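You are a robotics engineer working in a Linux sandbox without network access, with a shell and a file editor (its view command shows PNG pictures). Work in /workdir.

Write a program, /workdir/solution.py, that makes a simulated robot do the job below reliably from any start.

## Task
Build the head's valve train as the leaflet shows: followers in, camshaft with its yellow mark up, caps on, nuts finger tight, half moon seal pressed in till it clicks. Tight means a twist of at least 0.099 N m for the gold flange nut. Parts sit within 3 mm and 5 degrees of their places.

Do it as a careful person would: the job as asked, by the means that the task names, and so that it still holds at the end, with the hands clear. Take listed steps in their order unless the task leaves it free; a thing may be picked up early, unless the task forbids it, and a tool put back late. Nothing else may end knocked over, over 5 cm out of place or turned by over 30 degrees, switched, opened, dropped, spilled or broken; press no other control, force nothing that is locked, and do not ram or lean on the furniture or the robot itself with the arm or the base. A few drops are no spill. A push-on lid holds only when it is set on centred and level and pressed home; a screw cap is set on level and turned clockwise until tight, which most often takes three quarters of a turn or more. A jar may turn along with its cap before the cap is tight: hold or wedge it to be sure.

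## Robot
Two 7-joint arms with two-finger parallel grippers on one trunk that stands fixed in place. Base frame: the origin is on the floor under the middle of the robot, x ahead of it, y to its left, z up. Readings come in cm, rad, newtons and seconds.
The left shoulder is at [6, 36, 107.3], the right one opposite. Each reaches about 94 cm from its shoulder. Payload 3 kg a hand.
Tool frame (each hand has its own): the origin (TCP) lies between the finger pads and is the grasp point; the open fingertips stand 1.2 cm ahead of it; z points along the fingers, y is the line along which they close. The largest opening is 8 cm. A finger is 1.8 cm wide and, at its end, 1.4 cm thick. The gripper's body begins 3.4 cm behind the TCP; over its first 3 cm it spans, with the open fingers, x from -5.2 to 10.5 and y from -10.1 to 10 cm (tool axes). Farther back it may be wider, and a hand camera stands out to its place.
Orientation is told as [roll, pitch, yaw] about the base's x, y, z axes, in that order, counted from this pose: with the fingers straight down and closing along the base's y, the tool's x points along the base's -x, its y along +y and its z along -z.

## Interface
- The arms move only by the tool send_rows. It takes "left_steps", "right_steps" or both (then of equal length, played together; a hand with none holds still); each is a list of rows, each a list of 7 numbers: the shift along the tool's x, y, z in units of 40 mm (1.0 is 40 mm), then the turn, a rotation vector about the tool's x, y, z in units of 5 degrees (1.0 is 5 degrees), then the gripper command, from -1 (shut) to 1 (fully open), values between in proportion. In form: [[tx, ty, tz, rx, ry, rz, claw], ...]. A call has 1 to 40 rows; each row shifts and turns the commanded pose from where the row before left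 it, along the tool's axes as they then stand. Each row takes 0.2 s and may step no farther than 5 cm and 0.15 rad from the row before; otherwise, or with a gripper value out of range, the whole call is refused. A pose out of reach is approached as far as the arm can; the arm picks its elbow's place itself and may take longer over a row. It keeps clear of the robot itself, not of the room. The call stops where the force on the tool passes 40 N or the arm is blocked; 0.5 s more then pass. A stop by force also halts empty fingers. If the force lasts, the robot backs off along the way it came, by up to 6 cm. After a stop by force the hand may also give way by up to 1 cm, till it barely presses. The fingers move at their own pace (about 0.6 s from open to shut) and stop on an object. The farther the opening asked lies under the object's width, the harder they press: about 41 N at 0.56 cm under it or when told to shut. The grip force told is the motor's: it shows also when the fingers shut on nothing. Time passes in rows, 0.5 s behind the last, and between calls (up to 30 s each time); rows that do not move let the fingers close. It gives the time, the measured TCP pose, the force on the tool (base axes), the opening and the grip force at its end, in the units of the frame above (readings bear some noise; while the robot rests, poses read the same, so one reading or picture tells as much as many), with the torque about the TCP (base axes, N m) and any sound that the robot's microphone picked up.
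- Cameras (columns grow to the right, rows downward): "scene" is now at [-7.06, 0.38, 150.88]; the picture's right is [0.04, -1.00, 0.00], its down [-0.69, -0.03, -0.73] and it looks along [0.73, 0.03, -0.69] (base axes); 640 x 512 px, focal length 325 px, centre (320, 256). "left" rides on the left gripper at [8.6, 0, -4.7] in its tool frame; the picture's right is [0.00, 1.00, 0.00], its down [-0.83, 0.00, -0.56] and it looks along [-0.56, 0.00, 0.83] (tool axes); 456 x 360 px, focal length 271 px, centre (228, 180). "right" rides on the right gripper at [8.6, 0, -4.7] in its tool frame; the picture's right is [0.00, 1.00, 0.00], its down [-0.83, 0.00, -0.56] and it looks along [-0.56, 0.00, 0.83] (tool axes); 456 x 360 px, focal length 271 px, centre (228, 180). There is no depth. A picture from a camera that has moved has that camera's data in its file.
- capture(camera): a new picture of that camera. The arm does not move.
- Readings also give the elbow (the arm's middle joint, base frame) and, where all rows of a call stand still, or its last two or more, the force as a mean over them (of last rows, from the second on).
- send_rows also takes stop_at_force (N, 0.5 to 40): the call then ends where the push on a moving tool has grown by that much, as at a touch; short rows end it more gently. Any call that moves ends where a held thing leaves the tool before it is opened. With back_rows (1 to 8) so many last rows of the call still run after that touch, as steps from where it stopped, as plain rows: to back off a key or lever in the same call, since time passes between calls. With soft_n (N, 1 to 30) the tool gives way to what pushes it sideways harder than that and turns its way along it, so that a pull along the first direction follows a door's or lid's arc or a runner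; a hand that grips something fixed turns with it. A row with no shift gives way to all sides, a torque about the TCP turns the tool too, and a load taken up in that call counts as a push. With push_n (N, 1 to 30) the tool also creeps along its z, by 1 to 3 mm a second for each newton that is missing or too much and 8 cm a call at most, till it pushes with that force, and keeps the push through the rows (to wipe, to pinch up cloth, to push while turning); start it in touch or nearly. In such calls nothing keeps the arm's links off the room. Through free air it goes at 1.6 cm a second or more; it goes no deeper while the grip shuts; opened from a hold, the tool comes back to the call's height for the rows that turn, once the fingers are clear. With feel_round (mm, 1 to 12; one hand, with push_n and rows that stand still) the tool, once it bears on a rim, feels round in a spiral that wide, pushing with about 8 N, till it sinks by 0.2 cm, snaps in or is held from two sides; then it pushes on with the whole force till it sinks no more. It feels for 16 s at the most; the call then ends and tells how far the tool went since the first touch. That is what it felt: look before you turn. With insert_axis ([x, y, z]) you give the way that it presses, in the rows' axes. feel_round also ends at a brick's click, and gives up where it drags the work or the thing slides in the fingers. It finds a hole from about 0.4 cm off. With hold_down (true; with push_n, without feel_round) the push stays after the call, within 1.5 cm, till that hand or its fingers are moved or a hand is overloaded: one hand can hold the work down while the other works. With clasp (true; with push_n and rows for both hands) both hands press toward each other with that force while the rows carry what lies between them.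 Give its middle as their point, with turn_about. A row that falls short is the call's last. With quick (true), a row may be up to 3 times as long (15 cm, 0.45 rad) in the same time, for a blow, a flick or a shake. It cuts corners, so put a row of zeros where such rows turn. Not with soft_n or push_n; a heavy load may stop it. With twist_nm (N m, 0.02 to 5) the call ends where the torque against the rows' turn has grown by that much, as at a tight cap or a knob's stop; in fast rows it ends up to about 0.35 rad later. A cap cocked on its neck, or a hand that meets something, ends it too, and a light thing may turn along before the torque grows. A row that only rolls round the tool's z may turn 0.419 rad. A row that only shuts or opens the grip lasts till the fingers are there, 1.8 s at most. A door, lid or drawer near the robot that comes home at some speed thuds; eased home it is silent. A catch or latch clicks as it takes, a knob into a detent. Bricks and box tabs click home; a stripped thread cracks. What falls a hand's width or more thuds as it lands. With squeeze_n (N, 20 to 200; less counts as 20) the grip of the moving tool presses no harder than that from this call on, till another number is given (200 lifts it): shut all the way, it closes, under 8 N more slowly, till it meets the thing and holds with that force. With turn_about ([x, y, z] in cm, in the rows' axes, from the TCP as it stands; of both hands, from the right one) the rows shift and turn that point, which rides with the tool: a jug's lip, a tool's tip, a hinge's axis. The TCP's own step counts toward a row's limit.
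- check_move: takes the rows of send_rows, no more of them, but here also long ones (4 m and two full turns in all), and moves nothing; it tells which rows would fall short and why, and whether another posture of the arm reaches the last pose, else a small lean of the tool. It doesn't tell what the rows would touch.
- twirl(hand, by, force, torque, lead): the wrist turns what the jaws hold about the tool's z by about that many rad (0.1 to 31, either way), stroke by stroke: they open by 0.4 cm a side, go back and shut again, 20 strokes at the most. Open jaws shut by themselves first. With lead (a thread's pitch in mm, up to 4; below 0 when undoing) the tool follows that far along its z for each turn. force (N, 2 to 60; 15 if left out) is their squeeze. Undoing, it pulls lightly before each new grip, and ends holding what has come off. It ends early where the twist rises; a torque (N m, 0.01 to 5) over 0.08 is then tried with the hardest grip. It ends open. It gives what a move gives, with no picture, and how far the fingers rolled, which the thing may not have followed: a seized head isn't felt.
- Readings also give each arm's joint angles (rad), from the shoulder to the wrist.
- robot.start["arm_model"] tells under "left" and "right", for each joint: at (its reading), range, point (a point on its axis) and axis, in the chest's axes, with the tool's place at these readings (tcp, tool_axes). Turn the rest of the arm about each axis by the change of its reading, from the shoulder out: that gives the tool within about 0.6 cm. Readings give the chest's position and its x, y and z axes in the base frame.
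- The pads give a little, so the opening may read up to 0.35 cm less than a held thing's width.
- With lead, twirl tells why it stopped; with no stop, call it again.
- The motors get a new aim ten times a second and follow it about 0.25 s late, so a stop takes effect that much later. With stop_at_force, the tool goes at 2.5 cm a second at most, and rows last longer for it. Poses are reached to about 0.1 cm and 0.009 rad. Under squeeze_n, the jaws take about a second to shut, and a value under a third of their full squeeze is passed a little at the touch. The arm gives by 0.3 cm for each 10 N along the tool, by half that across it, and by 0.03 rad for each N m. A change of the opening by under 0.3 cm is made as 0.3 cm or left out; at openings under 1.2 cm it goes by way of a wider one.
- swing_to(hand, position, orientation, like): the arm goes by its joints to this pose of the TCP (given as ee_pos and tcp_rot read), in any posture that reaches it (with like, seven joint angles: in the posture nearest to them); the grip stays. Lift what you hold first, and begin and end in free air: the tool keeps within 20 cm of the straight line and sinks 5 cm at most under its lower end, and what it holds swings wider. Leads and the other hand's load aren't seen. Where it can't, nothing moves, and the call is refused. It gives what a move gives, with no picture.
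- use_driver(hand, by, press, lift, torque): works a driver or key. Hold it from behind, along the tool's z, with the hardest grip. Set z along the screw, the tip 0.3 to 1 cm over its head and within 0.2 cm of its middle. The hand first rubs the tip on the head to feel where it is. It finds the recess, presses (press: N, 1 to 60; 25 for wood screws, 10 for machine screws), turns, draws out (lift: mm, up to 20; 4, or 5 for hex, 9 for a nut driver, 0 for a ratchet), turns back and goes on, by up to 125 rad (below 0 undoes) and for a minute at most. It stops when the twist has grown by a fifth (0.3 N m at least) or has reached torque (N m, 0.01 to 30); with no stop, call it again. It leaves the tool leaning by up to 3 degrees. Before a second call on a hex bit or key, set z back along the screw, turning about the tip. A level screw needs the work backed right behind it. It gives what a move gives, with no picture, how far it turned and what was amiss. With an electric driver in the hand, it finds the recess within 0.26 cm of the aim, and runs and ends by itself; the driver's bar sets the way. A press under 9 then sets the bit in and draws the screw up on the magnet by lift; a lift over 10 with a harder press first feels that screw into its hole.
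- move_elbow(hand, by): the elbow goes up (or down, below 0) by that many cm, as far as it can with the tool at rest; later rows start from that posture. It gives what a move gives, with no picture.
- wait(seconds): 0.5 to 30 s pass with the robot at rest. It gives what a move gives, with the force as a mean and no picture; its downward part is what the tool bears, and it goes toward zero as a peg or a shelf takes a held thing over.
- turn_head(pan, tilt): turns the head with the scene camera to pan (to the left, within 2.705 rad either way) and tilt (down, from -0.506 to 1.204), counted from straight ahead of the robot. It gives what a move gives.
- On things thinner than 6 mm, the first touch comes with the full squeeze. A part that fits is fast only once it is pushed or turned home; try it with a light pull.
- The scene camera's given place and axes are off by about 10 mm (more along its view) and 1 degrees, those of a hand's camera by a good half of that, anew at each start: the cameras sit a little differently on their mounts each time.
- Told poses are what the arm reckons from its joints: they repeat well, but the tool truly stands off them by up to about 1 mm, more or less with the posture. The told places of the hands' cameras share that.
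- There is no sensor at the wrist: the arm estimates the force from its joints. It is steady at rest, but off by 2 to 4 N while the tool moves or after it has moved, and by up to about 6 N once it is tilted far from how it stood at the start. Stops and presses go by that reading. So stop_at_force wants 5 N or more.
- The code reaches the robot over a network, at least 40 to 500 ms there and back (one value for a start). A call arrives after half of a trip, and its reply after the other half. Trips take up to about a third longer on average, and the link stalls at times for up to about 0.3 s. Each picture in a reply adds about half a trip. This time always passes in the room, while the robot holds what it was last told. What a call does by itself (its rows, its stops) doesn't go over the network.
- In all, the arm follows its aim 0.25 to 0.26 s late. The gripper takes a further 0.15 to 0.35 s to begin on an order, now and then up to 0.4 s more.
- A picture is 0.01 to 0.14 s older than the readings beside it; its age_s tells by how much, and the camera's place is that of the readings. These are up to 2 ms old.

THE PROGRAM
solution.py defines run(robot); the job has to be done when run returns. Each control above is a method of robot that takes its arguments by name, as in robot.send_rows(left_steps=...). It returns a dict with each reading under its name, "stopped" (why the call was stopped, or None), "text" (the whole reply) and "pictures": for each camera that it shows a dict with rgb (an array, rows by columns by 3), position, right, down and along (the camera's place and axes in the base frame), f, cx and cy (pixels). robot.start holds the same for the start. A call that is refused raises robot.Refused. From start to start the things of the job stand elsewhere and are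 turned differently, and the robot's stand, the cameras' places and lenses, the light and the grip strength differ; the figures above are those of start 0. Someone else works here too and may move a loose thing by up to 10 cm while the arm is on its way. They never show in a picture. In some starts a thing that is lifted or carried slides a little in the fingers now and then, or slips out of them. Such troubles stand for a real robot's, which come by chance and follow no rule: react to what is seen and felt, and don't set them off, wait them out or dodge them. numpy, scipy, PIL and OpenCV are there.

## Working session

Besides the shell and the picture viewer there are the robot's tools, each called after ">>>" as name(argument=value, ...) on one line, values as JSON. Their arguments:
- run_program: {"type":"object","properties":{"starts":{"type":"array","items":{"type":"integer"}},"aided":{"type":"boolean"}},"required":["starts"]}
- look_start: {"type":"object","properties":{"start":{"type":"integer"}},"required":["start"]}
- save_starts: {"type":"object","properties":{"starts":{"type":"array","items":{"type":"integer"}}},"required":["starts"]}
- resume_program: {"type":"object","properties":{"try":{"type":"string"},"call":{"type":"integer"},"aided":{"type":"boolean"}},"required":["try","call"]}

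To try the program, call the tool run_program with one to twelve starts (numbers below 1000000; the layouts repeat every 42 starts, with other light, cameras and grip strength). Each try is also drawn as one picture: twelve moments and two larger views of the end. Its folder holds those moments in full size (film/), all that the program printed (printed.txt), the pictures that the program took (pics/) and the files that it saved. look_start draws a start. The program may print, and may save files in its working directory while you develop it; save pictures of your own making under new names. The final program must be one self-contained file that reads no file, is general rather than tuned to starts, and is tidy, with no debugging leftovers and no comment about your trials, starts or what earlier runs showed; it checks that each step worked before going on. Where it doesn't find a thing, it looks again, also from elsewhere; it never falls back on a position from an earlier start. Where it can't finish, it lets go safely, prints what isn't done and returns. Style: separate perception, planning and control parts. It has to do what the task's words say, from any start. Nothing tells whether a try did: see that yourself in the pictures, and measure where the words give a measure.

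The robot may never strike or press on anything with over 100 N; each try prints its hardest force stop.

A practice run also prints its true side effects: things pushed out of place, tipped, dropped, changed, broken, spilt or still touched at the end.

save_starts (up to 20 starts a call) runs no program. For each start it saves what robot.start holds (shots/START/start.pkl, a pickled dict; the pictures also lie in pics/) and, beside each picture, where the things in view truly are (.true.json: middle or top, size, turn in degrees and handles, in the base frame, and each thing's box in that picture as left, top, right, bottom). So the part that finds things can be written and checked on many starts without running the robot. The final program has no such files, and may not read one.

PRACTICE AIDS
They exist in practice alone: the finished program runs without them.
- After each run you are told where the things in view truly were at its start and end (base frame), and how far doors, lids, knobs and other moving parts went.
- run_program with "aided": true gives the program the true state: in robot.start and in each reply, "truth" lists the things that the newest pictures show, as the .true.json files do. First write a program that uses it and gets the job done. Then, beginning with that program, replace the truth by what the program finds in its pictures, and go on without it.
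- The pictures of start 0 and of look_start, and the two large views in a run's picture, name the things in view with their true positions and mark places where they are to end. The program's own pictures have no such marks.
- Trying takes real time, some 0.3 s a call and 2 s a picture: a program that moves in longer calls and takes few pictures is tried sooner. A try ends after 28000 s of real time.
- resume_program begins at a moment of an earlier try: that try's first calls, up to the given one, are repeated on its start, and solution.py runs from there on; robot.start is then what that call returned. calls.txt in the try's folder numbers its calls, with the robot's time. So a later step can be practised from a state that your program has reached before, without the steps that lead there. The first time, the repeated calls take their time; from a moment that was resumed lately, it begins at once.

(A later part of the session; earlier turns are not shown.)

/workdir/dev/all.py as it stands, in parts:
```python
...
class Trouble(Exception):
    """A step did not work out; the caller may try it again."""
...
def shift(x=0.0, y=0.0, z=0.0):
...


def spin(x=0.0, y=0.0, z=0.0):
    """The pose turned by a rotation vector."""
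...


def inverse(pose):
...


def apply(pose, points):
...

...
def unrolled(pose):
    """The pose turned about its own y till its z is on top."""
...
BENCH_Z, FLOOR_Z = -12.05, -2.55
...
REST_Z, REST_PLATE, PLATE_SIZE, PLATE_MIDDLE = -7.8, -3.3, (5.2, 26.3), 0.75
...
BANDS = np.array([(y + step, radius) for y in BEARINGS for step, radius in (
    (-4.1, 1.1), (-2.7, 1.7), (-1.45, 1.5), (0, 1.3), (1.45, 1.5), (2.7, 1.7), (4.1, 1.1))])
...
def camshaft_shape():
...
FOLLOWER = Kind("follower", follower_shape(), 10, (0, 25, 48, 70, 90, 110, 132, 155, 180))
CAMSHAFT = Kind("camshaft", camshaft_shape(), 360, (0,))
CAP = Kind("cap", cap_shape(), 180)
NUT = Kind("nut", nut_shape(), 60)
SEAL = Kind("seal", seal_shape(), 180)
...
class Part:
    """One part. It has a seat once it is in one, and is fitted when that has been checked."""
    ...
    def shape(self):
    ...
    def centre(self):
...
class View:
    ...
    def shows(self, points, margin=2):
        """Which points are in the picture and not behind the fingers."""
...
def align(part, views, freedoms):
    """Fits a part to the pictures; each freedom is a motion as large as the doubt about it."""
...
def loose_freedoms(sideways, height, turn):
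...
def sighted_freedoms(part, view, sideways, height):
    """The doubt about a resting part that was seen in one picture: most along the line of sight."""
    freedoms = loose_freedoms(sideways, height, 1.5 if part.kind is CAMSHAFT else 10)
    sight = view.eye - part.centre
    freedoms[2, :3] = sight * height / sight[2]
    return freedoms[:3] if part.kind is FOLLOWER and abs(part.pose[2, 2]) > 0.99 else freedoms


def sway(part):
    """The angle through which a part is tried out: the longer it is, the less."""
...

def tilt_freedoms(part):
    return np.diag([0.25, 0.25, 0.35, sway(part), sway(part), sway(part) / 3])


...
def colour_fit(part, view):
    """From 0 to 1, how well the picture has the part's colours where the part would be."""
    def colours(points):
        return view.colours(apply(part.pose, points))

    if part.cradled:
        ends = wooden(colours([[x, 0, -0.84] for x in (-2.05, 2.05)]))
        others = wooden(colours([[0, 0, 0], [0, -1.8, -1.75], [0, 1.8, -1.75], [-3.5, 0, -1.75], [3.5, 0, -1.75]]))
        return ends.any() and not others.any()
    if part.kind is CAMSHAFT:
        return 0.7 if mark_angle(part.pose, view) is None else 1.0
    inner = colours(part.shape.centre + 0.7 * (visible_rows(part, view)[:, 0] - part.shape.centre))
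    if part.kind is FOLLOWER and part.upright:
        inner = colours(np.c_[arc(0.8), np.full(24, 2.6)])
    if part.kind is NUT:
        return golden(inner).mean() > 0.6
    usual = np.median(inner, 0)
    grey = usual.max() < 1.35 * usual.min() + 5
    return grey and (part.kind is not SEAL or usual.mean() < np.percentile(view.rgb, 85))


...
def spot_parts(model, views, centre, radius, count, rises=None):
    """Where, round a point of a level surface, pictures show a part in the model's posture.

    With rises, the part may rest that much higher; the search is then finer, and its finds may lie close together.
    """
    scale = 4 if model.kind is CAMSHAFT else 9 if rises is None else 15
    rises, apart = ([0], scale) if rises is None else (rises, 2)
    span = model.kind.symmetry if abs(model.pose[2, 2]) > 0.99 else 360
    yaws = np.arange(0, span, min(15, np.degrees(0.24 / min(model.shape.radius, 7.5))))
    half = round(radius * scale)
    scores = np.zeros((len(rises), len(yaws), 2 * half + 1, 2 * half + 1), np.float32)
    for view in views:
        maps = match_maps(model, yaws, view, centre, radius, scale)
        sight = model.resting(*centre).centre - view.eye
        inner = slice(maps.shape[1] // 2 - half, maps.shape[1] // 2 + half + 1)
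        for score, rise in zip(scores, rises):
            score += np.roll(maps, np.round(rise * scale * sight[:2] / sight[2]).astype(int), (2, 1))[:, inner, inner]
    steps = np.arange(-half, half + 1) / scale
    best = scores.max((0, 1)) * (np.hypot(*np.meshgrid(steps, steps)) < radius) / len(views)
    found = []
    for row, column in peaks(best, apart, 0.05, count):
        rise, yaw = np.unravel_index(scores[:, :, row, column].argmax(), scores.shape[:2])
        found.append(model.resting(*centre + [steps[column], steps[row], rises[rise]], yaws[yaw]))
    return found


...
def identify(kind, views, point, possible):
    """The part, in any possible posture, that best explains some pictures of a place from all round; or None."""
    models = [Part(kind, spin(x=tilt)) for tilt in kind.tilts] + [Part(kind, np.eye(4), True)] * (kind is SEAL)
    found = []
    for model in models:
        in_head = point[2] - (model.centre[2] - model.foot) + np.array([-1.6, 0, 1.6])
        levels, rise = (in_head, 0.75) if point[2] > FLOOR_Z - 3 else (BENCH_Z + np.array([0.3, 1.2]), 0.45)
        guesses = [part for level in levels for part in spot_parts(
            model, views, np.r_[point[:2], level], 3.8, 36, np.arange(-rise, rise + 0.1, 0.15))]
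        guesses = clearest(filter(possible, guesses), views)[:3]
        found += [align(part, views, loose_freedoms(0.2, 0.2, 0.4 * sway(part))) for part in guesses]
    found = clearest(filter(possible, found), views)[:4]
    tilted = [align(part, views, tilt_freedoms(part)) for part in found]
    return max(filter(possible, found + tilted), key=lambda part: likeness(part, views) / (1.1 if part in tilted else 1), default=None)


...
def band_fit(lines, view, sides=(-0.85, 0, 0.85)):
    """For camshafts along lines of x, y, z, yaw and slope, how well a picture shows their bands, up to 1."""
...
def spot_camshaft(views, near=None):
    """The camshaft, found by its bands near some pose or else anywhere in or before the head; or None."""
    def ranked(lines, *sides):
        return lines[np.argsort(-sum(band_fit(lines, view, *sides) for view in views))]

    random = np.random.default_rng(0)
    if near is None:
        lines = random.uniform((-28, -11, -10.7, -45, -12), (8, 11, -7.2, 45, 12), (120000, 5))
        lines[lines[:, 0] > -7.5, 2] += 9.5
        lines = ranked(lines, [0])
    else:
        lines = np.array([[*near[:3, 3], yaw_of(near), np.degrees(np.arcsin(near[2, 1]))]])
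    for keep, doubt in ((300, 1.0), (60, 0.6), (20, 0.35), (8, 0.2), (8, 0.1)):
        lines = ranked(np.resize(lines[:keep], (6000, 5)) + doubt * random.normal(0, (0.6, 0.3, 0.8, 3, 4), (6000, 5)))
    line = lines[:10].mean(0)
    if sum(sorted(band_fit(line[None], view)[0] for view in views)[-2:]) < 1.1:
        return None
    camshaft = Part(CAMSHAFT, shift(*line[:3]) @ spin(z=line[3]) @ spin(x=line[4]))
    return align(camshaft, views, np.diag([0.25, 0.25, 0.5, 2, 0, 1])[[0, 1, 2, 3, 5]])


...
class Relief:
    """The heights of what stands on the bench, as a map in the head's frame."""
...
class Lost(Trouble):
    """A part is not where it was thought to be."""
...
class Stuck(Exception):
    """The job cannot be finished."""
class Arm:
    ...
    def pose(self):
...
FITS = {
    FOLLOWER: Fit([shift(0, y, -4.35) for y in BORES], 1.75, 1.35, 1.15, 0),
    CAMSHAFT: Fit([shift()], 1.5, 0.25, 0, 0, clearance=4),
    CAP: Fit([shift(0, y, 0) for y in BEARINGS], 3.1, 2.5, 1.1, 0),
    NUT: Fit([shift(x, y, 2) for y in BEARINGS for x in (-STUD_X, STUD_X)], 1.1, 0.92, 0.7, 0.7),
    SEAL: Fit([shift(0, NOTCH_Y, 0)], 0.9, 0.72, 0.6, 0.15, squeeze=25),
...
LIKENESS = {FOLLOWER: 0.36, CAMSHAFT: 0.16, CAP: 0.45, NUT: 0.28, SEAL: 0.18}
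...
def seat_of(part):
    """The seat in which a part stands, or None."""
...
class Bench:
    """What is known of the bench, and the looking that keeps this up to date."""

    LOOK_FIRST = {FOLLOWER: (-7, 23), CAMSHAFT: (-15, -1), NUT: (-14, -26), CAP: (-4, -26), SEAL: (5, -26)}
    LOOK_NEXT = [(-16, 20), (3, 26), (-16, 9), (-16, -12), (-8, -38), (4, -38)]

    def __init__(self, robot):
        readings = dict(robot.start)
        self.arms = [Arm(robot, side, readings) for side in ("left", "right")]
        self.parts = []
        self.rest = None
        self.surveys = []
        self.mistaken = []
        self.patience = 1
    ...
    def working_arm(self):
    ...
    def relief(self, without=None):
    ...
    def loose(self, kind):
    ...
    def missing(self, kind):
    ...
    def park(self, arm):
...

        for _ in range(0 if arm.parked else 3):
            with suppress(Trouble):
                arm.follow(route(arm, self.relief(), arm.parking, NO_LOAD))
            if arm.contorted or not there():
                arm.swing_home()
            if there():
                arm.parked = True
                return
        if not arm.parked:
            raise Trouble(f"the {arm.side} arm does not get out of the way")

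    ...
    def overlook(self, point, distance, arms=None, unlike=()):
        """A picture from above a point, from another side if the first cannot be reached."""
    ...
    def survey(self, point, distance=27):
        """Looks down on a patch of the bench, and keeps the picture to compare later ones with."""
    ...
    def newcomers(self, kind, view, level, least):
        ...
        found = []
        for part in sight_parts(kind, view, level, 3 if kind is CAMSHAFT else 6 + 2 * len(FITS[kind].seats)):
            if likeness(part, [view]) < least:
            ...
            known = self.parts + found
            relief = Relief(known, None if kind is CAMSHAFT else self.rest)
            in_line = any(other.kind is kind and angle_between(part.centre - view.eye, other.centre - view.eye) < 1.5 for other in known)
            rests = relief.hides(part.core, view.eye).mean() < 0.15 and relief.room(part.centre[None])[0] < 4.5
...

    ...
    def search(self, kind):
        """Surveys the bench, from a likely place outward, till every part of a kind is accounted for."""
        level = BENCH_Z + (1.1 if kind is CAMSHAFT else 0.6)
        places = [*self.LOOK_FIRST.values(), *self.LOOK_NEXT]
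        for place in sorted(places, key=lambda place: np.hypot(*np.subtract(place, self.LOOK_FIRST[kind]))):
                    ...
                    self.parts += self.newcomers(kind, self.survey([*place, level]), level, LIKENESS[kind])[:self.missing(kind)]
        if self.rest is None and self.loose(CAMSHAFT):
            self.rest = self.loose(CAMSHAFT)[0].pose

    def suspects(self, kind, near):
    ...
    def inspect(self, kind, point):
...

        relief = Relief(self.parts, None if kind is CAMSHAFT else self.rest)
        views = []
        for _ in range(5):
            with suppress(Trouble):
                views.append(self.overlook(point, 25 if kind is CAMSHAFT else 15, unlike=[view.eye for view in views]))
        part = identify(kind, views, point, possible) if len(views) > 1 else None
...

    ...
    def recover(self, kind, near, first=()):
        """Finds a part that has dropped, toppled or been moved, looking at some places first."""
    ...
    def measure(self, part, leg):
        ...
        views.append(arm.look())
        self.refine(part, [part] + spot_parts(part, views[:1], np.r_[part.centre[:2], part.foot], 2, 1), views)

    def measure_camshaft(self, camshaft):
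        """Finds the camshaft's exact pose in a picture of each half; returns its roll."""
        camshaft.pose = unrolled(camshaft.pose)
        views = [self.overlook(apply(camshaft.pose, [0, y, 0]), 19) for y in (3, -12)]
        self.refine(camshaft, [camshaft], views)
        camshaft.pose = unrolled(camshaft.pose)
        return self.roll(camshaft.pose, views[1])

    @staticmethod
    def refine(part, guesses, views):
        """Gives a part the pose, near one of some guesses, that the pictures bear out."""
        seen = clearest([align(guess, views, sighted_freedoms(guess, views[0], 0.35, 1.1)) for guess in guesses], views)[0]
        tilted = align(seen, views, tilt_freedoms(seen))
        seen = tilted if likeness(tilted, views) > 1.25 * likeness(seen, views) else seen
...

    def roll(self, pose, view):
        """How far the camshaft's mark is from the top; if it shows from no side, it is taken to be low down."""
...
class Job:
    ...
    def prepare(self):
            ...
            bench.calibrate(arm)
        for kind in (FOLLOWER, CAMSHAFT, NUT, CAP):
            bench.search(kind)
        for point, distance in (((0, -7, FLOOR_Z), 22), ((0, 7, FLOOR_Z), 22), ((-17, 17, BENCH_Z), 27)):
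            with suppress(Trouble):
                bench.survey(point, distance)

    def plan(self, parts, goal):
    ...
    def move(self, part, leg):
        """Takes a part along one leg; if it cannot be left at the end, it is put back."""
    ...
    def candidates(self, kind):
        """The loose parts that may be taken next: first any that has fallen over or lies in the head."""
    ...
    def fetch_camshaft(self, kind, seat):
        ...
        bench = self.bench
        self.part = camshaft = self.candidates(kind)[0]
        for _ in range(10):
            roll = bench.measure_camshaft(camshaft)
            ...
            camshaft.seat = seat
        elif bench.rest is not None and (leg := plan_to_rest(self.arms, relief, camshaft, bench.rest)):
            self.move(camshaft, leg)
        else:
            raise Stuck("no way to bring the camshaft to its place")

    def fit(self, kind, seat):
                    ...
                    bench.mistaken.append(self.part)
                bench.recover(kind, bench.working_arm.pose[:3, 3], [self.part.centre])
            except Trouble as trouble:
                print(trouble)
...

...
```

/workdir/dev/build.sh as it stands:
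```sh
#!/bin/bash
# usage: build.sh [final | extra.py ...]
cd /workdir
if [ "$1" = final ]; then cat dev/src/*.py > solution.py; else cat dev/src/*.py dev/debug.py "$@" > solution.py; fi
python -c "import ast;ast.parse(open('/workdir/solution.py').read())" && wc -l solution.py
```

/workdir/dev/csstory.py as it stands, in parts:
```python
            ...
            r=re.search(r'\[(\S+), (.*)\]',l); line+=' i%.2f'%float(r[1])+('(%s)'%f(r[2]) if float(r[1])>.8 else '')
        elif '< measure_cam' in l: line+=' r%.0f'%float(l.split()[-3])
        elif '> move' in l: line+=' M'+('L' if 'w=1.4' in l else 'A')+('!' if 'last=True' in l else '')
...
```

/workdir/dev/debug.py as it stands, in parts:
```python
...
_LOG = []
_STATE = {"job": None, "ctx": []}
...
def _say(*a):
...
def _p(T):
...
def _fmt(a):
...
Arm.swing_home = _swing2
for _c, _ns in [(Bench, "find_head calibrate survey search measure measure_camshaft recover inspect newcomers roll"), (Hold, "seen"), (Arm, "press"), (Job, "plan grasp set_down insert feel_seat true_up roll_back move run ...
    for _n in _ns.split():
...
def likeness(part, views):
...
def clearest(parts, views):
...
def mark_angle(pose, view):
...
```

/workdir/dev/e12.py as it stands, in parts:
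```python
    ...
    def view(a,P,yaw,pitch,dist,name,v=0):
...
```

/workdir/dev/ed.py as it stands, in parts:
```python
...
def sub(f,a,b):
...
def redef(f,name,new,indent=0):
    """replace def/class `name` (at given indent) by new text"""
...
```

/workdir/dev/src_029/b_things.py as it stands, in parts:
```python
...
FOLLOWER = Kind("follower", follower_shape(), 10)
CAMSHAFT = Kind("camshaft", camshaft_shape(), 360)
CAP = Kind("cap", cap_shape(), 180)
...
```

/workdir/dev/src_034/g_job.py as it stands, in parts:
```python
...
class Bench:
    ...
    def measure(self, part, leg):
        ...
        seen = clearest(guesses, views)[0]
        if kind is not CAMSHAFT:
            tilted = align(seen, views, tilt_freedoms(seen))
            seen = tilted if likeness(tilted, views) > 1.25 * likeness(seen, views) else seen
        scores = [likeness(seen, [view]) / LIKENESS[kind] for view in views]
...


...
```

```bash
cd /workdir; cat > /tmp/e.py <<'E'
exec(open('/workdir/dev/ed.py').read())
sub('d_','''    if sum(sorted(band_fit(line[None], view)[0] for view in views)[-2:]) < 1.1:
        return None
    camshaft = Part(CAMSHAFT, shift(*line[:3]) @ spin(z=line[3]) @ spin(x=line[4]))
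    return align(camshaft, views, np.diag([0.25, 0.25, 0.5, 2, 0, 1])[[0, 1, 2, 3, 5]])
''','''    pose = shift(*line[:3]) @ spin(z=line[3]) @ spin(x=line[4])
    fits = np.array([band_fit(line[None], view)[0] for view in views])
    shown = np.array([view.shows(apply(pose, [[0, y, radius] for y, radius in BANDS])).mean() for view in views])
    if fits[fits > 0.72 * shown].sum() < 0.8:
        return None
    return align(Part(CAMSHAFT, pose), views, np.diag([0.25, 0.25, 0.5, 2, 0, 1])[[0, 1, 2, 3, 5]])
''')
sub('d_','loose_freedoms(sideways, height, 1.5 if part.kind is CAMSHAFT else 10)','loose_freedoms(sideways, height, 10)')
redef('d_','sway','')
redef('d_','tilt_freedoms','''TILT_FREEDOMS = np.diag([0.25, 0.25, 0.35, 16, 16, 16 / 3])''')
sub('d_','loose_freedoms(0.2, 0.2, 0.4 * sway(part))','loose_freedoms(0.2, 0.2, 6.4)')
sub('d_','tilt_freedoms(part)','TILT_FREEDOMS')
sub('g_','tilt_freedoms(seen)','TILT_FREEDOMS')
sub('d_','''    if part.kind is CAMSHAFT:
        return 0.7 if mark_angle(part.pose, view) is None else 1.0
''','')
sub('d_','scale = 4 if model.kind is CAMSHAFT else 9 if rises is None else 15','scale = 9 if rises is None else 15')
sub('d_','np.degrees(0.24 / min(model.shape.radius, 7.5))','np.degrees(0.24 / model.shape.radius)')
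sub('b_','camshaft_shape(), 360, (0,))','camshaft_shape(), 360)')
sub('g_','''    LOOK_FIRST = {FOLLOWER: (-7, 23), CAMSHAFT: (-15, -1), NUT: (-14, -26), CAP: (-4, -26), SEAL: (5, -26)}
    LOOK_NEXT = [(-16, 20), (3, 26), (-16, 9), (-16, -12), (-8, -38), (4, -38)]
''','''    LOOK_FIRST = {FOLLOWER: (-7, 23), NUT: (-14, -26), CAP: (-4, -26), SEAL: (5, -26)}
    LOOK_NEXT = [(-15, -1), (-16, 20), (3, 26), (-16, 9), (-16, -12), (-8, -38), (4, -38)]
''')
sub('g_','''3 if kind is CAMSHAFT else 6 + 2 * len(FITS[kind].seats)):''','''6 + 2 * len(FITS[kind].seats)):''')
sub('g_','''            relief = Relief(known, None if kind is CAMSHAFT else self.rest)
''','''            relief = Relief(known, self.rest)
''')
sub('g_','''        level = BENCH_Z + (1.1 if kind is CAMSHAFT else 0.6)
''','''        level = BENCH_Z + 0.6
''')
sub('g_','''        if self.rest is None and self.loose(CAMSHAFT):
            self.rest = self.loose(CAMSHAFT)[0].pose
''','''
    def find_camshaft(self):
        """Looks here and there till the camshaft shows, and also finds its rest, which may have been shoved aside."""
        views = []
        for point in np.array([(-15, -1, REST_Z), (0, -1, 0), (-17, 9, REST_Z), (-17, -11, REST_Z)]):
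            views.append(self.overlook(point, 27))
            views.append(self.overlook(point, 27, unlike=[views[-1].eye]))
            if camshaft := spot_camshaft(views):
                camshaft.seat = seat_of(camshaft)
                self.parts.append(camshaft)
                rest = spot_rest(views, Relief(self.parts, None))
                self.rest = self.rest if rest is None else rest
                return
        raise Trouble("the camshaft is not to be seen")
''')
sub('g_','''        relief = Relief(self.parts, None if kind is CAMSHAFT else self.rest)
        views = []''','''        relief, views = self.relief(), []''')
sub('g_','self.overlook(point, 25 if kind is CAMSHAFT else 15, unlike','self.overlook(point, 15, unlike')
sub('g_','''        self.refine(part, [part] + spot_parts(part, views[:1], np.r_[part.centre[:2], part.foot], 2, 1), views)
''','''        guesses = [part] + spot_parts(part, views[:1], np.r_[part.centre[:2], part.foot], 2, 1)
        seen = clearest([align(guess, views, sighted_freedoms(guess, views[0], 0.35, 1.1)) for guess in guesses], views)[0]
        tilted = align(seen, views, TILT_FREEDOMS)
        seen = tilted if likeness(tilted, views) > 1.25 * likeness(seen, views) else seen
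        scores = [likeness(seen, [view]) / LIKENESS[part.kind] for view in views]
        if np.mean(scores) < 1 or min(scores) < 0.65:
            raise Lost(f"the {part.kind.name} is not where it was")
        part.pose = seen.pose
''')
redef('g_','refine','',4)
redef('g_','measure_camshaft','''
    def measure_camshaft(self, camshaft):
        """Finds the camshaft's exact pose in a picture of each half; returns its roll."""
        views = [self.overlook(apply(camshaft.pose, [0, y, 0]), 19) for y in (3, -12)]
        seen = spot_camshaft(views, camshaft.pose)
        if seen is None or np.linalg.norm(seen.centre - camshaft.centre) > 1.5:
            raise Lost("the camshaft is not where it was")
        camshaft.pose = unrolled(seen.pose)
        return self.roll(camshaft.pose, views[1])
''',4)
sub('g_','''        for kind in (FOLLOWER, CAMSHAFT, NUT, CAP):
            bench.search(kind)
        for point, distance in (((0, -7, FLOOR_Z), 22), ((0, 7, FLOOR_Z), 22), ((-17, 17, BENCH_Z), 27)):
            with suppress(Trouble):
                bench.survey(point, distance)
''','''        with suppress(Trouble):
            bench.find_camshaft()
        for kind in (FOLLOWER, NUT, CAP):
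            bench.search(kind)
        for *point, distance in ((0, -7, FLOOR_Z, 22), (0, 7, FLOOR_Z, 22), (-15, -1, BENCH_Z + 1, 27), (-17, 17, BENCH_Z, 27)):
            with suppress(Trouble):
                bench.survey(point, distance)
''')
sub('g_','''        self.part = camshaft = self.candidates(kind)[0]
        for _ in range(10):''','''        if bench.missing(kind):
            return bench.find_camshaft()
        self.part = camshaft = next(part for part in bench.parts if part.kind is kind)
        for _ in range(10):''')
sub('g_','''bench.rest)):
            self.move(camshaft, leg)
''','''bench.rest)):
            self.move(camshaft, leg)
            bench.parts.remove(camshaft)
''')
sub('g_','''                bench.recover(kind, bench.working_arm.pose[:3, 3], [self.part.centre])
''','''                if kind is not CAMSHAFT:
                    bench.recover(kind, bench.working_arm.pose[:3, 3], [self.part.centre])
''')
E
python - < /tmp/e.py; grep -n "CAMSHAFT" dev/src/*.py | cut -c1-190; sed -i 's/"find_head calibrate survey/"find_camshaft find_head calibrate survey/' dev/debug.py
cat >> dev/debug.py <<'E'
_spotc = spot_camshaft
def spot_camshaft(views, near=None):
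    r = _spotc(views, near)
    true = [(apply(inverse(_LOG[v.number]["origin"]), t["centre"]), t.get("yaw"), t.get("tilt")) for v in views for t in v.truth or [] if t["name"] == "new camshaft"]
    _say("SPOT", _fmt(views), None if r is None else (_p(r.pose), apply(r.pose, [0, -1.4, 0])), "TRUE", true[:1])
    return r
_spotr = spot_rest
def spot_rest(views, relief):
    r = _spotr(views, relief); _say("REST", None if r is None else _p(r)); return r
E
```

```text
dev/src/b_things.py:85:CAMSHAFT = Kind("camshaft", camshaft_shape(), 360)
dev/src/b_things.py:121:        return self.kind is CAMSHAFT or self.pose[2, 2] > cos(12)
dev/src/c_perception.py:90:    if len(weights) < 20 + len(visible_rows(part, view)) * (0.15 if part.kind is CAMSHAFT else 0.3):
dev/src/d_finding.py:319:    return align(Part(CAMSHAFT, pose), views, np.diag([0.25, 0.25, 0.5, 2, 0, 1])[[0, 1, 2, 3, 5]])
dev/src/e_planning.py:288:    CAMSHAFT: [Grip(tool_pose((0, -4.75, 0), yaw, 0, roll) @ shift(z=-0.3), 2.2, (roll / 30) ** 2)
dev/src/e_planning.py:404:    leaves = rate_grips(itertools.product(arms, SPROCKET_GRIPS), relief, CAMSHAFT, camshaft.pose, OPEN_TO_TAKE)
dev/src/e_planning.py:406:        takes = rate_grips(leaves, relief, CAMSHAFT, camshaft.pose @ spin(y=turn * np.sign(roll)), OPEN_TO_TAKE)
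dev/src/e_planning.py:423:    choices = list(itertools.product(arms, GRIPS[CAMSHAFT] + LOBE_GRIPS))
dev/src/e_planning.py:424:    takes, leaves = (rate_grips(choices, relief, CAMSHAFT, pose, OPEN_TO_TAKE) for pose in (camshaft.pose, rest))
dev/src/g_job.py:26:    CAMSHAFT: Fit([shift()], 1.5, 0.25, 0, 0, clearance=4),
dev/src/g_job.py:31:LIKENESS = {FOLLOWER: 0.36, CAMSHAFT: 0.16, CAP: 0.45, NUT: 0.28, SEAL: 0.18}
dev/src/g_job.py:93:        if self.rest is not None and not self.loose(CAMSHAFT):
dev/src/g_job.py:341:        self.sway = 8 if part.kind is CAMSHAFT else 1
dev/src/g_job.py:360:        slid = moves > 0.15 or turns > (1 if self.part.kind is CAMSHAFT else 4)
dev/src/g_job.py:411:        near = leg.take @ shift(z=-2.8) if part.kind is CAMSHAFT else shift(z=1.4) @ leg.take
dev/src/g_job.py:429:        if part.kind is CAMSHAFT:
dev/src/g_job.py:436:        if hold.part.kind is CAMSHAFT:
dev/src/g_job.py:470:            arm.touch(lower[max(0, np.cumprod(roomy).sum() - 1)], 12 if part.kind is CAMSHAFT else 6)
dev/src/g_job.py:544:            if agreement(seen, view) < 0.6 * LIKENESS[CAMSHAFT] or np.linalg.norm(seen.pose[:3, 3]) > 0.35:
dev/src/g_job.py:662:        fetch = self.fetch_camshaft if kind is CAMSHAFT else self.fetch
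dev/src/g_job.py:663:        settle = {CAMSHAFT: self.true_up, NUT: self.run_down, SEAL: self.press_home}.get(kind, self.feel_seat)
dev/src/g_job.py:681:                if kind is not CAMSHAFT:
dev/src/g_job.py:694:                self.fit(CAMSHAFT, FITS[CAMSHAFT].seats[0])
```

```bash
cd /workdir; cat >> dev/x_force3.py <<'E'
_findc = Bench.find_camshaft
def _findc2(self):
    _STATE["finds"] = _STATE.get("finds", 0) + 1
    if _STATE["finds"] > 12: raise Stuck("DEV: many finds")
    return _findc(self)
Bench.find_camshaft = _findc2
E
python - <<'E'
s=open('/workdir/dev/csstory.py').read()
s=s.replace("        elif '< measure_cam'","""        elif '> find_camshaft' in l: line+=' F'; finding=True
        elif 'SPOT' in l and 'None' in l: line+='-'
        elif 'REST' in l: line+='(rest %s)'%f(l.split('REST')[1])[:-4]
        elif '< measure_cam'""")
open('/workdir/dev/csstory.py','w').write(s)
E
dev/build.sh dev/x_force3.py
```

```text
2437 solution.py
```

>>> run_program(starts=[0,1,6,9,13,15,16,20], aided=true)

```text
start 0: the program ran to its end; ended at 817 s after 251 calls; force stops 0; side effects: new camshaft on the floor; picture: runs/042_start0/film.png
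truly, at the start (base frame, cm): cam follower middle [65.1, 27.5, 74.3], turned -95.0 degrees; cam follower middle [64.6, 21.3, 74.3], turned -95.0 degrees; cam follower middle [71.1, 26.9, 74.3], turned -95.0 degrees; cam follower middle [70.5, 20.8, 74.3], turned -95.0 degrees; cam follower middle [77.1, 26.4, 74.3], turned -95.0 degrees; cam follower middle [76.5, 20.2, 74.3], turned -95.0 degrees; new camshaft middle [64.5, -1.0, 76.2], turned -90.0 degrees; cam cap middle [70.5, -27.6, 73.8], turned -2.0 degrees; cam cap middle [75.1, -27.8, 73.8], turned -2.0 degrees; cam cap middle [79.7, -27.9, 73.8], turned -2.0 degrees; gold flange nut middle [61.4, -22.9, 73.3], turned -92.0 degrees; gold flange nut middle [61.3, -27.4, 73.3], turned -92.0 degrees; gold flange nut middle [61.2, -31.9, 73.3], turned -92.0 degrees; gold flange nut middle [66.0, -23.0, 73.3], turned -92.0 degrees; gold flange nut middle [65.9, -27.5, 73.3], turned -92.0 degrees; gold flange nut middle [65.8, -32.0, 73.3], turned -92.0 degrees
truly, at the end (base frame, cm): cam follower middle [65.1, 27.5, 74.3], turned -95.0 degrees; cam follower middle [64.6, 21.3, 74.3], turned -95.0 degrees; cam follower middle [71.1, 26.9, 74.3], turned -95.0 degrees; cam follower middle [70.5, 20.8, 74.3], turned -95.0 degrees; cam follower middle [77.1, 26.4, 74.3], turned -95.0 degrees; cam follower middle [76.5, 20.2, 74.3], turned -95.0 degrees; new camshaft middle [30.2, -17.8, 2.5], turned 30.0 degrees; cam cap middle [70.5, -27.6, 73.8], turned -2.0 degrees; cam cap middle [75.1, -27.8, 73.8], turned -2.0 degrees; cam cap middle [79.7, -27.9, 73.8], turned -2.0 degrees; gold flange nut middle [66.0, -23.0, 73.3], turned -92.0 degrees; half moon seal middle [86.2, -28.1, 73.7], turned -92.0 degrees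; black boot middle [62.3, -49.5, 74.6], turned -90.0 degrees
[158] forced drop
[223] the camshaft is not to be seen
[286] the camshaft is not to be seen
[345] the camshaft is not to be seen
[402] the camshaft is not to be seen
[459] the camshaft is not to be seen
[516] the camshaft is not to be seen
[573] the camshaft is not to be seen
[630] the camshaft is not to be seen
[688] the camshaft is not to be seen
[746] the camshaft is not to be seen
[804] the camshaft is not to be seen
[804] stopped: DEV: many finds
[817] not done: 6 x follower
[817] not done: 1 x camshaft
[817] not done: 3 x cap
[817] not done: 6 x nut
[817] not done: 1 x seal

start 1: the program ran to its end; ended at 663 s after 241 calls; force stops 0; side effects: none; picture: runs/042_start1/film.png
truly, at the start (base frame, cm): cam follower middle [62.9, 28.1, 74.3], turned -95.0 degrees; cam follower middle [62.4, 21.9, 74.3], turned -95.0 degrees; cam follower middle [68.8, 27.6, 74.3], turned -95.0 degrees; cam follower middle [68.3, 21.4, 74.3], turned -95.0 degrees; cam follower middle [74.8, 27.1, 74.3], turned -95.0 degrees; cam follower middle [74.3, 20.9, 74.3], turned -95.0 degrees; new camshaft middle [64.8, -0.2, 76.2], turned -88.0 degrees; cam cap middle [69.8, -27.8, 73.8], turned 3.0 degrees; cam cap middle [74.4, -27.5, 73.8], turned 3.0 degrees; cam cap middle [79.0, -27.2, 73.8], turned 3.0 degrees; gold flange nut middle [60.3, -23.8, 73.3], turned -87.0 degrees; gold flange nut middle [60.6, -28.3, 73.3], turned -87.0 degrees; gold flange nut middle [60.9, -32.8, 73.3], turned -87.0 degrees; gold flange nut middle [64.9, -23.6, 73.3], turned -87.0 degrees; gold flange nut middle [65.2, -28.1, 73.3], turned -87.0 degrees; gold flange nut middle [65.5, -32.6, 73.3],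 turned -87.0 degrees
truly, at the end (base frame, cm): cam follower middle [62.9, 28.1, 74.3], turned -95.0 degrees; cam follower middle [62.4, 21.9, 74.3], turned -95.0 degrees; cam follower middle [68.8, 27.6, 74.3], turned -95.0 degrees; cam follower middle [68.3, 21.4, 74.3], turned -95.0 degrees; cam follower middle [74.8, 27.1, 74.3], turned -95.0 degrees; cam follower middle [74.3, 20.9, 74.3], turned -95.0 degrees; new camshaft middle [79.5, -2.5, 84.0], turned -90.0 degrees; cam cap middle [69.8, -27.8, 73.8], turned 3.0 degrees; cam cap middle [74.4, -27.5, 73.8], turned 3.0 degrees; cam cap middle [79.0, -27.2, 73.8], turned 3.0 degrees; gold flange nut middle [64.9, -23.6, 73.3], turned -87.0 degrees; gold flange nut middle [65.2, -28.1, 73.3], turned -87.0 degrees; gold flange nut middle [65.5, -32.6, 73.3], turned -87.0 degrees; half moon seal middle [85.5, -26.8, 73.7], turned -87.0 degrees; black boot middle [62.3, -49.5, 74.6], turned -90.0 degrees
[180] forced drop
[228] the camshaft's mark is not up
[424] forced drop
[573] forced drop

start 6: the program ran to its end; ended at 388 s after 163 calls; force stops 0; side effects: none; picture: runs/042_start6/film.png
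truly, at the start (base frame, cm): cam follower middle [71.2, 15.2, 74.3], turned -85.0 degrees; cam follower middle [71.7, 9.1, 74.3], turned -85.0 degrees; cam follower middle [77.1, 15.8, 74.3], turned -85.0 degrees; cam follower middle [77.7, 9.6, 74.3], turned -85.0 degrees; cam follower middle [83.1, 16.3, 74.3], turned -85.0 degrees; cam follower middle [83.7, 10.2, 74.3], turned -85.0 degrees; new camshaft middle [61.7, -11.6, 76.2], turned -89.0 degrees; cam cap middle [72.3, -36.8, 73.8], turned 2.0 degrees; cam cap middle [76.9, -36.6, 73.8], turned 2.0 degrees; cam cap middle [81.5, -36.4, 73.8], turned 2.0 degrees; gold flange nut middle [63.0, -32.6, 73.3], turned -88.0 degrees; gold flange nut middle [63.2, -37.1, 73.3], turned -88.0 degrees; gold flange nut middle [63.3, -41.6, 73.3], turned -88.0 degrees; gold flange nut middle [67.6, -32.5, 73.3], turned -88.0 degrees; gold flange nut middle [67.7, -37.0, 73.3], turned -88.0 degrees; gold flange nut middle [67.9, -41.5, 73.3], turned -88.0 degrees
truly, at the end (base frame, cm): cam follower middle [71.2, 15.2, 74.3], turned -85.0 degrees; cam follower middle [71.7, 9.1, 74.3], turned -85.0 degrees; cam follower middle [77.1, 15.8, 74.3], turned -85.0 degrees; cam follower middle [77.7, 9.6, 74.3], turned -85.0 degrees; cam follower middle [83.1, 16.3, 74.3], turned -85.0 degrees; cam follower middle [83.7, 10.2, 74.3], turned -85.0 degrees; new camshaft middle [79.5, -12.3, 84.0], turned -90.0 degrees; cam cap middle [72.3, -36.8, 73.8], turned 2.0 degrees; cam cap middle [76.9, -36.6, 73.8], turned 2.0 degrees; cam cap middle [81.5, -36.4, 73.8], turned 2.0 degrees; gold flange nut middle [63.2, -37.1, 73.3], turned -88.0 degrees; gold flange nut middle [63.3, -41.6, 73.3], turned -88.0 degrees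; gold flange nut middle [67.6, -32.5, 73.3], turned -88.0 degrees; gold flange nut middle [67.7, -37.0, 73.3], turned -88.0 degrees; gold flange nut middle [67.9, -41.5, 73.3], turned -88.0 degrees; half moon seal middle [88.0, -36.2, 73.7], turned -88.0 degrees
[168] forced drop
[244] forced drop
[290] forced drop

start 9: the program ran to its end; ended at 1096 s after 423 calls; force stops 0; side effects: none; picture: runs/042_start9/film.png
truly, at the start (base frame, cm): cam follower middle [67.9, 27.8, 74.3], turned -98.0 degrees; cam follower middle [67.1, 21.6, 74.3], turned -98.0 degrees; cam follower middle [73.9, 27.0, 74.3], turned -98.0 degrees; cam follower middle [73.0, 20.8, 74.3], turned -98.0 degrees; cam follower middle [79.8, 26.1, 74.3], turned -98.0 degrees; cam follower middle [78.9, 20.0, 74.3], turned -98.0 degrees; new camshaft middle [63.8, -0.9, 76.2], turned -82.0 degrees; cam cap middle [71.7, -26.8, 73.8], turned 2.0 degrees; cam cap middle [76.3, -26.7, 73.8], turned 2.0 degrees; cam cap middle [80.9, -26.6, 73.8], turned 2.0 degrees; gold flange nut middle [62.4, -22.6, 73.3], turned -88.0 degrees; gold flange nut middle [62.5, -27.1, 73.3], turned -88.0 degrees; gold flange nut middle [62.6, -31.6, 73.3], turned -88.0 degrees; gold flange nut middle [67.0, -22.5, 73.3], turned -88.0 degrees; gold flange nut middle [67.1, -27.0, 73.3], turned -88.0 degrees; gold flange nut middle [67.2, -31.5, 73.3], turned -88.0 degrees
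truly, at the end (base frame, cm): cam follower middle [67.9, 27.8, 74.3], turned -98.0 degrees; cam follower middle [67.1, 21.7, 74.3], turned -98.0 degrees; cam follower middle [73.9, 27.0, 74.3], turned -98.0 degrees; cam follower middle [73.0, 20.8, 74.3], turned -98.0 degrees; cam follower middle [79.8, 26.1, 74.3], turned -98.0 degrees; cam follower middle [79.0, 20.0, 74.3], turned -98.0 degrees; new camshaft middle [79.5, -2.4, 84.0], turned -90.0 degrees; cam cap middle [71.7, -26.8, 73.8], turned 2.0 degrees; cam cap middle [76.3, -26.7, 73.8], turned 2.0 degrees; cam cap middle [80.9, -26.6, 73.8], turned 2.0 degrees; gold flange nut middle [67.0, -22.5, 73.3], turned -88.0 degrees; gold flange nut middle [67.2, -31.5, 73.3], turned -88.0 degrees; half moon seal middle [87.4, -26.4, 73.7], turned -88.0 degrees; black boot middle [62.3, -49.5, 74.6], turned -90.0 degrees
[153] forced drop
[600] forced drop
[703] forced drop

start 13: the program ran to its end; ended at 905 s after 325 calls; force stops 0; side effects: new camshaft on the floor; picture: runs/042_start13/film.png
truly, at the start (base frame, cm): cam follower middle [64.5, 25.9, 74.3], turned -87.0 degrees; cam follower middle [64.8, 19.7, 74.3], turned -87.0 degrees; cam follower middle [70.5, 26.2, 74.3], turned -87.0 degrees; cam follower middle [70.8, 20.0, 74.3], turned -87.0 degrees; cam follower middle [76.5, 26.5, 74.3], turned -87.0 degrees; cam follower middle [76.7, 20.3, 74.3], turned -87.0 degrees; new camshaft middle [64.2, -1.3, 76.2], turned -94.0 degrees; cam cap middle [71.9, -26.0, 73.8], turned -4.0 degrees; cam cap middle [76.5, -26.3, 73.8], turned -4.0 degrees; cam cap middle [81.0, -26.6, 73.8], turned -4.0 degrees; gold flange nut middle [63.0, -20.9, 73.3], turned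 -94.0 degrees; gold flange nut middle [62.7, -25.4, 73.3], turned -94.0 degrees; gold flange nut middle [62.4, -29.9, 73.3], turned -94.0 degrees; gold flange nut middle [67.6, -21.2, 73.3], turned -94.0 degrees; gold flange nut middle [67.3, -25.7, 73.3], turned -94.0 degrees; gold flange nut middle [67.0, -30.2, 73.3], turned -94.0 degrees
truly, at the end (base frame, cm): cam follower middle [64.5, 25.9, 74.3], turned -87.0 degrees; cam follower middle [64.8, 19.7, 74.3], turned -87.0 degrees; cam follower middle [70.5, 26.2, 74.3], turned -87.0 degrees; cam follower middle [70.8, 20.0, 74.3], turned -87.0 degrees; cam follower middle [76.5, 26.5, 74.3], turned -87.0 degrees; cam follower middle [76.7, 20.3, 74.3], turned -87.0 degrees; new camshaft middle [37.3, -7.4, 2.5], turned -132.0 degrees; cam cap middle [71.9, -26.0, 73.8], turned -4.0 degrees; cam cap middle [76.5, -26.3, 73.8], turned -4.0 degrees; cam cap middle [81.0, -26.6, 73.8], turned -4.0 degrees; gold flange nut middle [63.0, -20.9, 73.3], turned -94.0 degrees; gold flange nut middle [62.7, -25.4, 73.3], turned -94.0 degrees; gold flange nut middle [67.6, -21.2, 73.3], turned -94.0 degrees; gold flange nut middle [67.3, -25.7, 73.3], turned -94.0 degrees; gold flange nut middle [67.0, -30.2, 73.3], turned -94.0 degrees; half moon seal middle [87.5, -27.0, 73.7], turned -94.0 degrees
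[163] forced drop
[224] forced drop
[383] forced drop
[507] nothing bears the camshaft there
[601] the camshaft is not to be seen
[663] the camshaft is not to be seen
[719] the camshaft is not to be seen
[776] the camshaft is not to be seen
[834] the camshaft is not to be seen
[892] the camshaft is not to be seen
[892] stopped: DEV: many finds
[905] not done: 6 x follower
[905] not done: 1 x camshaft
[905] not done: 3 x cap
[905] not done: 6 x nut
[905] not done: 1 x seal

start 15: the program ran to its end; ended at 486 s after 175 calls; force stops 0; side effects: none; picture: runs/042_start15/film.png
truly, at the start (base frame, cm): cam follower middle [61.3, 23.9, 74.3], turned -86.0 degrees; cam follower middle [61.7, 17.7, 74.3], turned -86.0 degrees; cam follower middle [67.2, 24.3, 74.3], turned -86.0 degrees; cam follower middle [67.7, 18.1, 74.3], turned -86.0 degrees; cam follower middle [73.2, 24.7, 74.3], turned -86.0 degrees; cam follower middle [73.7, 18.6, 74.3], turned -86.0 degrees; new camshaft middle [61.4, -2.5, 76.2], turned -92.0 degrees; cam cap middle [70.2, -27.6, 73.8], turned -4.0 degrees; cam cap middle [74.8, -27.9, 73.8], turned -4.0 degrees; cam cap middle [79.3, -28.2, 73.8], turned -4.0 degrees; gold flange nut middle [61.3, -22.6, 73.3], turned -94.0 degrees; gold flange nut middle [61.0, -27.0, 73.3], turned -94.0 degrees; gold flange nut middle [60.7, -31.5, 73.3], turned -94.0 degrees; gold flange nut middle [65.8, -22.8, 73.3], turned -94.0 degrees; gold flange nut middle [65.6, -27.3, 73.3], turned -94.0 degrees; gold flange nut middle [65.3, -31.8, 73.3], turned -94.0 degrees
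truly, at the end (base frame, cm): cam follower middle [61.3, 23.9, 74.3], turned -86.0 degrees; cam follower middle [61.7, 17.7, 74.3], turned -86.0 degrees; cam follower middle [67.2, 24.3, 74.3], turned -86.0 degrees; cam follower middle [67.7, 18.1, 74.3], turned -86.0 degrees; cam follower middle [73.2, 24.7, 74.3], turned -86.0 degrees; cam follower middle [73.7, 18.6, 74.3], turned -86.0 degrees; new camshaft middle [79.5, -2.3, 84.0], turned -90.0 degrees; cam cap middle [70.2, -27.6, 73.8], turned -4.0 degrees; cam cap middle [74.8, -27.9, 73.8], turned -4.0 degrees; cam cap middle [79.3, -28.2, 73.8], turned -4.0 degrees; gold flange nut middle [61.3, -22.6, 73.3], turned -94.0 degrees; gold flange nut middle [61.0, -27.0, 73.3], turned -94.0 degrees; gold flange nut middle [60.7, -31.5, 73.3], turned -94.0 degrees; gold flange nut middle [65.8, -22.8, 73.3], turned -94.0 degrees; gold flange nut middle [65.6, -27.3, 73.3], turned -94.0 degrees; gold flange nut middle [65.3, -31.8, 73.3], turned -94.0 degrees
[185] forced drop
[252] forced drop
[374] forced drop

start 16: the program ran to its end; ended at 518 s after 231 calls; force stops 0; side effects: none; picture: runs/042_start16/film.png
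truly, at the start (base frame, cm): cam follower middle [57.7, -10.5, 74.3], turned -78.0 degrees; cam follower middle [59.0, -16.6, 74.3], turned -78.0 degrees; cam follower middle [63.6, -9.3, 74.3], turned -78.0 degrees; cam follower middle [64.9, -15.3, 74.3], turned -78.0 degrees; cam follower middle [69.5, -8.0, 74.3], turned -78.0 degrees; cam follower middle [70.7, -14.1, 74.3], turned -78.0 degrees; new camshaft middle [49.5, -37.4, 76.2], turned -95.0 degrees; cam cap middle [56.5, -61.8, 73.8], turned -1.0 degrees; cam cap middle [61.1, -61.8, 73.8], turned -1.0 degrees; cam cap middle [65.7, -61.9, 73.8], turned -1.0 degrees; gold flange nut middle [47.4, -57.1, 73.3], turned -91.0 degrees; gold flange nut middle [47.3, -61.6, 73.3], turned -91.0 degrees; gold flange nut middle [47.2, -66.1, 73.3], turned -91.0 degrees; gold flange nut middle [52.0, -57.2, 73.3], turned -91.0 degrees; gold flange nut middle [51.9, -61.7, 73.3], turned -91.0 degrees; gold flange nut middle [51.8, -66.2, 73.3], turned -91.0 degrees
truly, at the end (base frame, cm): cam follower middle [57.7, -10.5, 74.3], turned -78.0 degrees; cam follower middle [59.0, -16.6, 74.3], turned -78.0 degrees; cam follower middle [63.6, -9.3, 74.3], turned -78.0 degrees; cam follower middle [64.9, -15.3, 74.3], turned -78.0 degrees; cam follower middle [69.5, -8.0, 74.3], turned -78.0 degrees; cam follower middle [70.7, -14.1, 74.3], turned -78.0 degrees; new camshaft middle [64.5, -37.3, 84.0], turned -90.0 degrees; cam cap middle [56.5, -61.8, 73.8], turned -1.0 degrees; cam cap middle [61.1, -61.8, 73.8], turned -1.0 degrees; cam cap middle [65.7, -61.9, 73.8], turned -1.0 degrees; gold flange nut middle [52.0, -57.2, 73.3], turned -91.0 degrees; gold flange nut middle [51.9, -61.7, 73.3], turned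 -91.0 degrees; gold flange nut middle [51.8, -66.2, 73.3], turned -91.0 degrees; half moon seal middle [72.2, -62.0, 73.7], turned -91.0 degrees; red ignition lead middle [62.6, -72.1, 73.8]; blue ignition lead middle [62.6, -75.8, 73.8]
[188] forced drop
[294] forced drop
[335] forced drop

start 20: the program ran to its end; ended at 504 s after 214 calls; force stops 0; side effects: none; picture: runs/042_start20/film.png
truly, at the start (base frame, cm): cam follower middle [72.1, 6.0, 74.3], turned -92.0 degrees; cam follower middle [71.9, -0.2, 74.3], turned -92.0 degrees; cam follower middle [78.1, 5.7, 74.3], turned -92.0 degrees; cam follower middle [77.9, -0.5, 74.3], turned -92.0 degrees; cam follower middle [84.1, 5.5, 74.3], turned -92.0 degrees; cam follower middle [83.9, -0.7, 74.3], turned -92.0 degrees; new camshaft middle [64.7, -20.8, 76.2], turned -95.0 degrees; cam cap middle [73.2, -45.2, 73.8], turned -3.0 degrees; cam cap middle [77.8, -45.4, 73.8], turned -3.0 degrees; cam cap middle [82.4, -45.6, 73.8], turned -3.0 degrees; gold flange nut middle [64.2, -40.3, 73.3], turned -93.0 degrees; gold flange nut middle [64.0, -44.8, 73.3], turned -93.0 degrees; gold flange nut middle [63.8, -49.2, 73.3], turned -93.0 degrees; gold flange nut middle [68.8, -40.5, 73.3], turned -93.0 degrees; gold flange nut middle [68.6, -45.0, 73.3], turned -93.0 degrees; gold flange nut middle [68.4, -49.5, 73.3], turned -93.0 degrees
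truly, at the end (base frame, cm): cam follower middle [72.1, 6.0, 74.3], turned -92.0 degrees; cam follower middle [71.9, -0.2, 74.3], turned -92.0 degrees; cam follower middle [78.1, 5.7, 74.3], turned -92.0 degrees; cam follower middle [77.9, -0.5, 74.3], turned -92.0 degrees; cam follower middle [84.1, 5.5, 74.3], turned -92.0 degrees; cam follower middle [83.9, -0.7, 74.3], turned -92.0 degrees; new camshaft middle [79.5, -22.3, 84.0], turned -90.0 degrees; cam cap middle [73.2, -45.2, 73.8], turned -3.0 degrees; cam cap middle [77.8, -45.4, 73.8], turned -3.0 degrees; cam cap middle [82.4, -45.6, 73.8], turned -3.0 degrees; gold flange nut middle [64.2, -40.3, 73.3], turned -93.0 degrees; gold flange nut middle [64.0, -44.8, 73.3], turned -93.0 degrees; gold flange nut middle [63.8, -49.2, 73.3], turned -93.0 degrees; gold flange nut middle [68.8, -40.5, 73.3], turned -93.0 degrees; gold flange nut middle [68.6, -45.0, 73.3], turned -93.0 degrees; gold flange nut middle [68.4, -49.5, 73.3], turned -93.0 degrees
[186] forced drop
[448] forced drop
```

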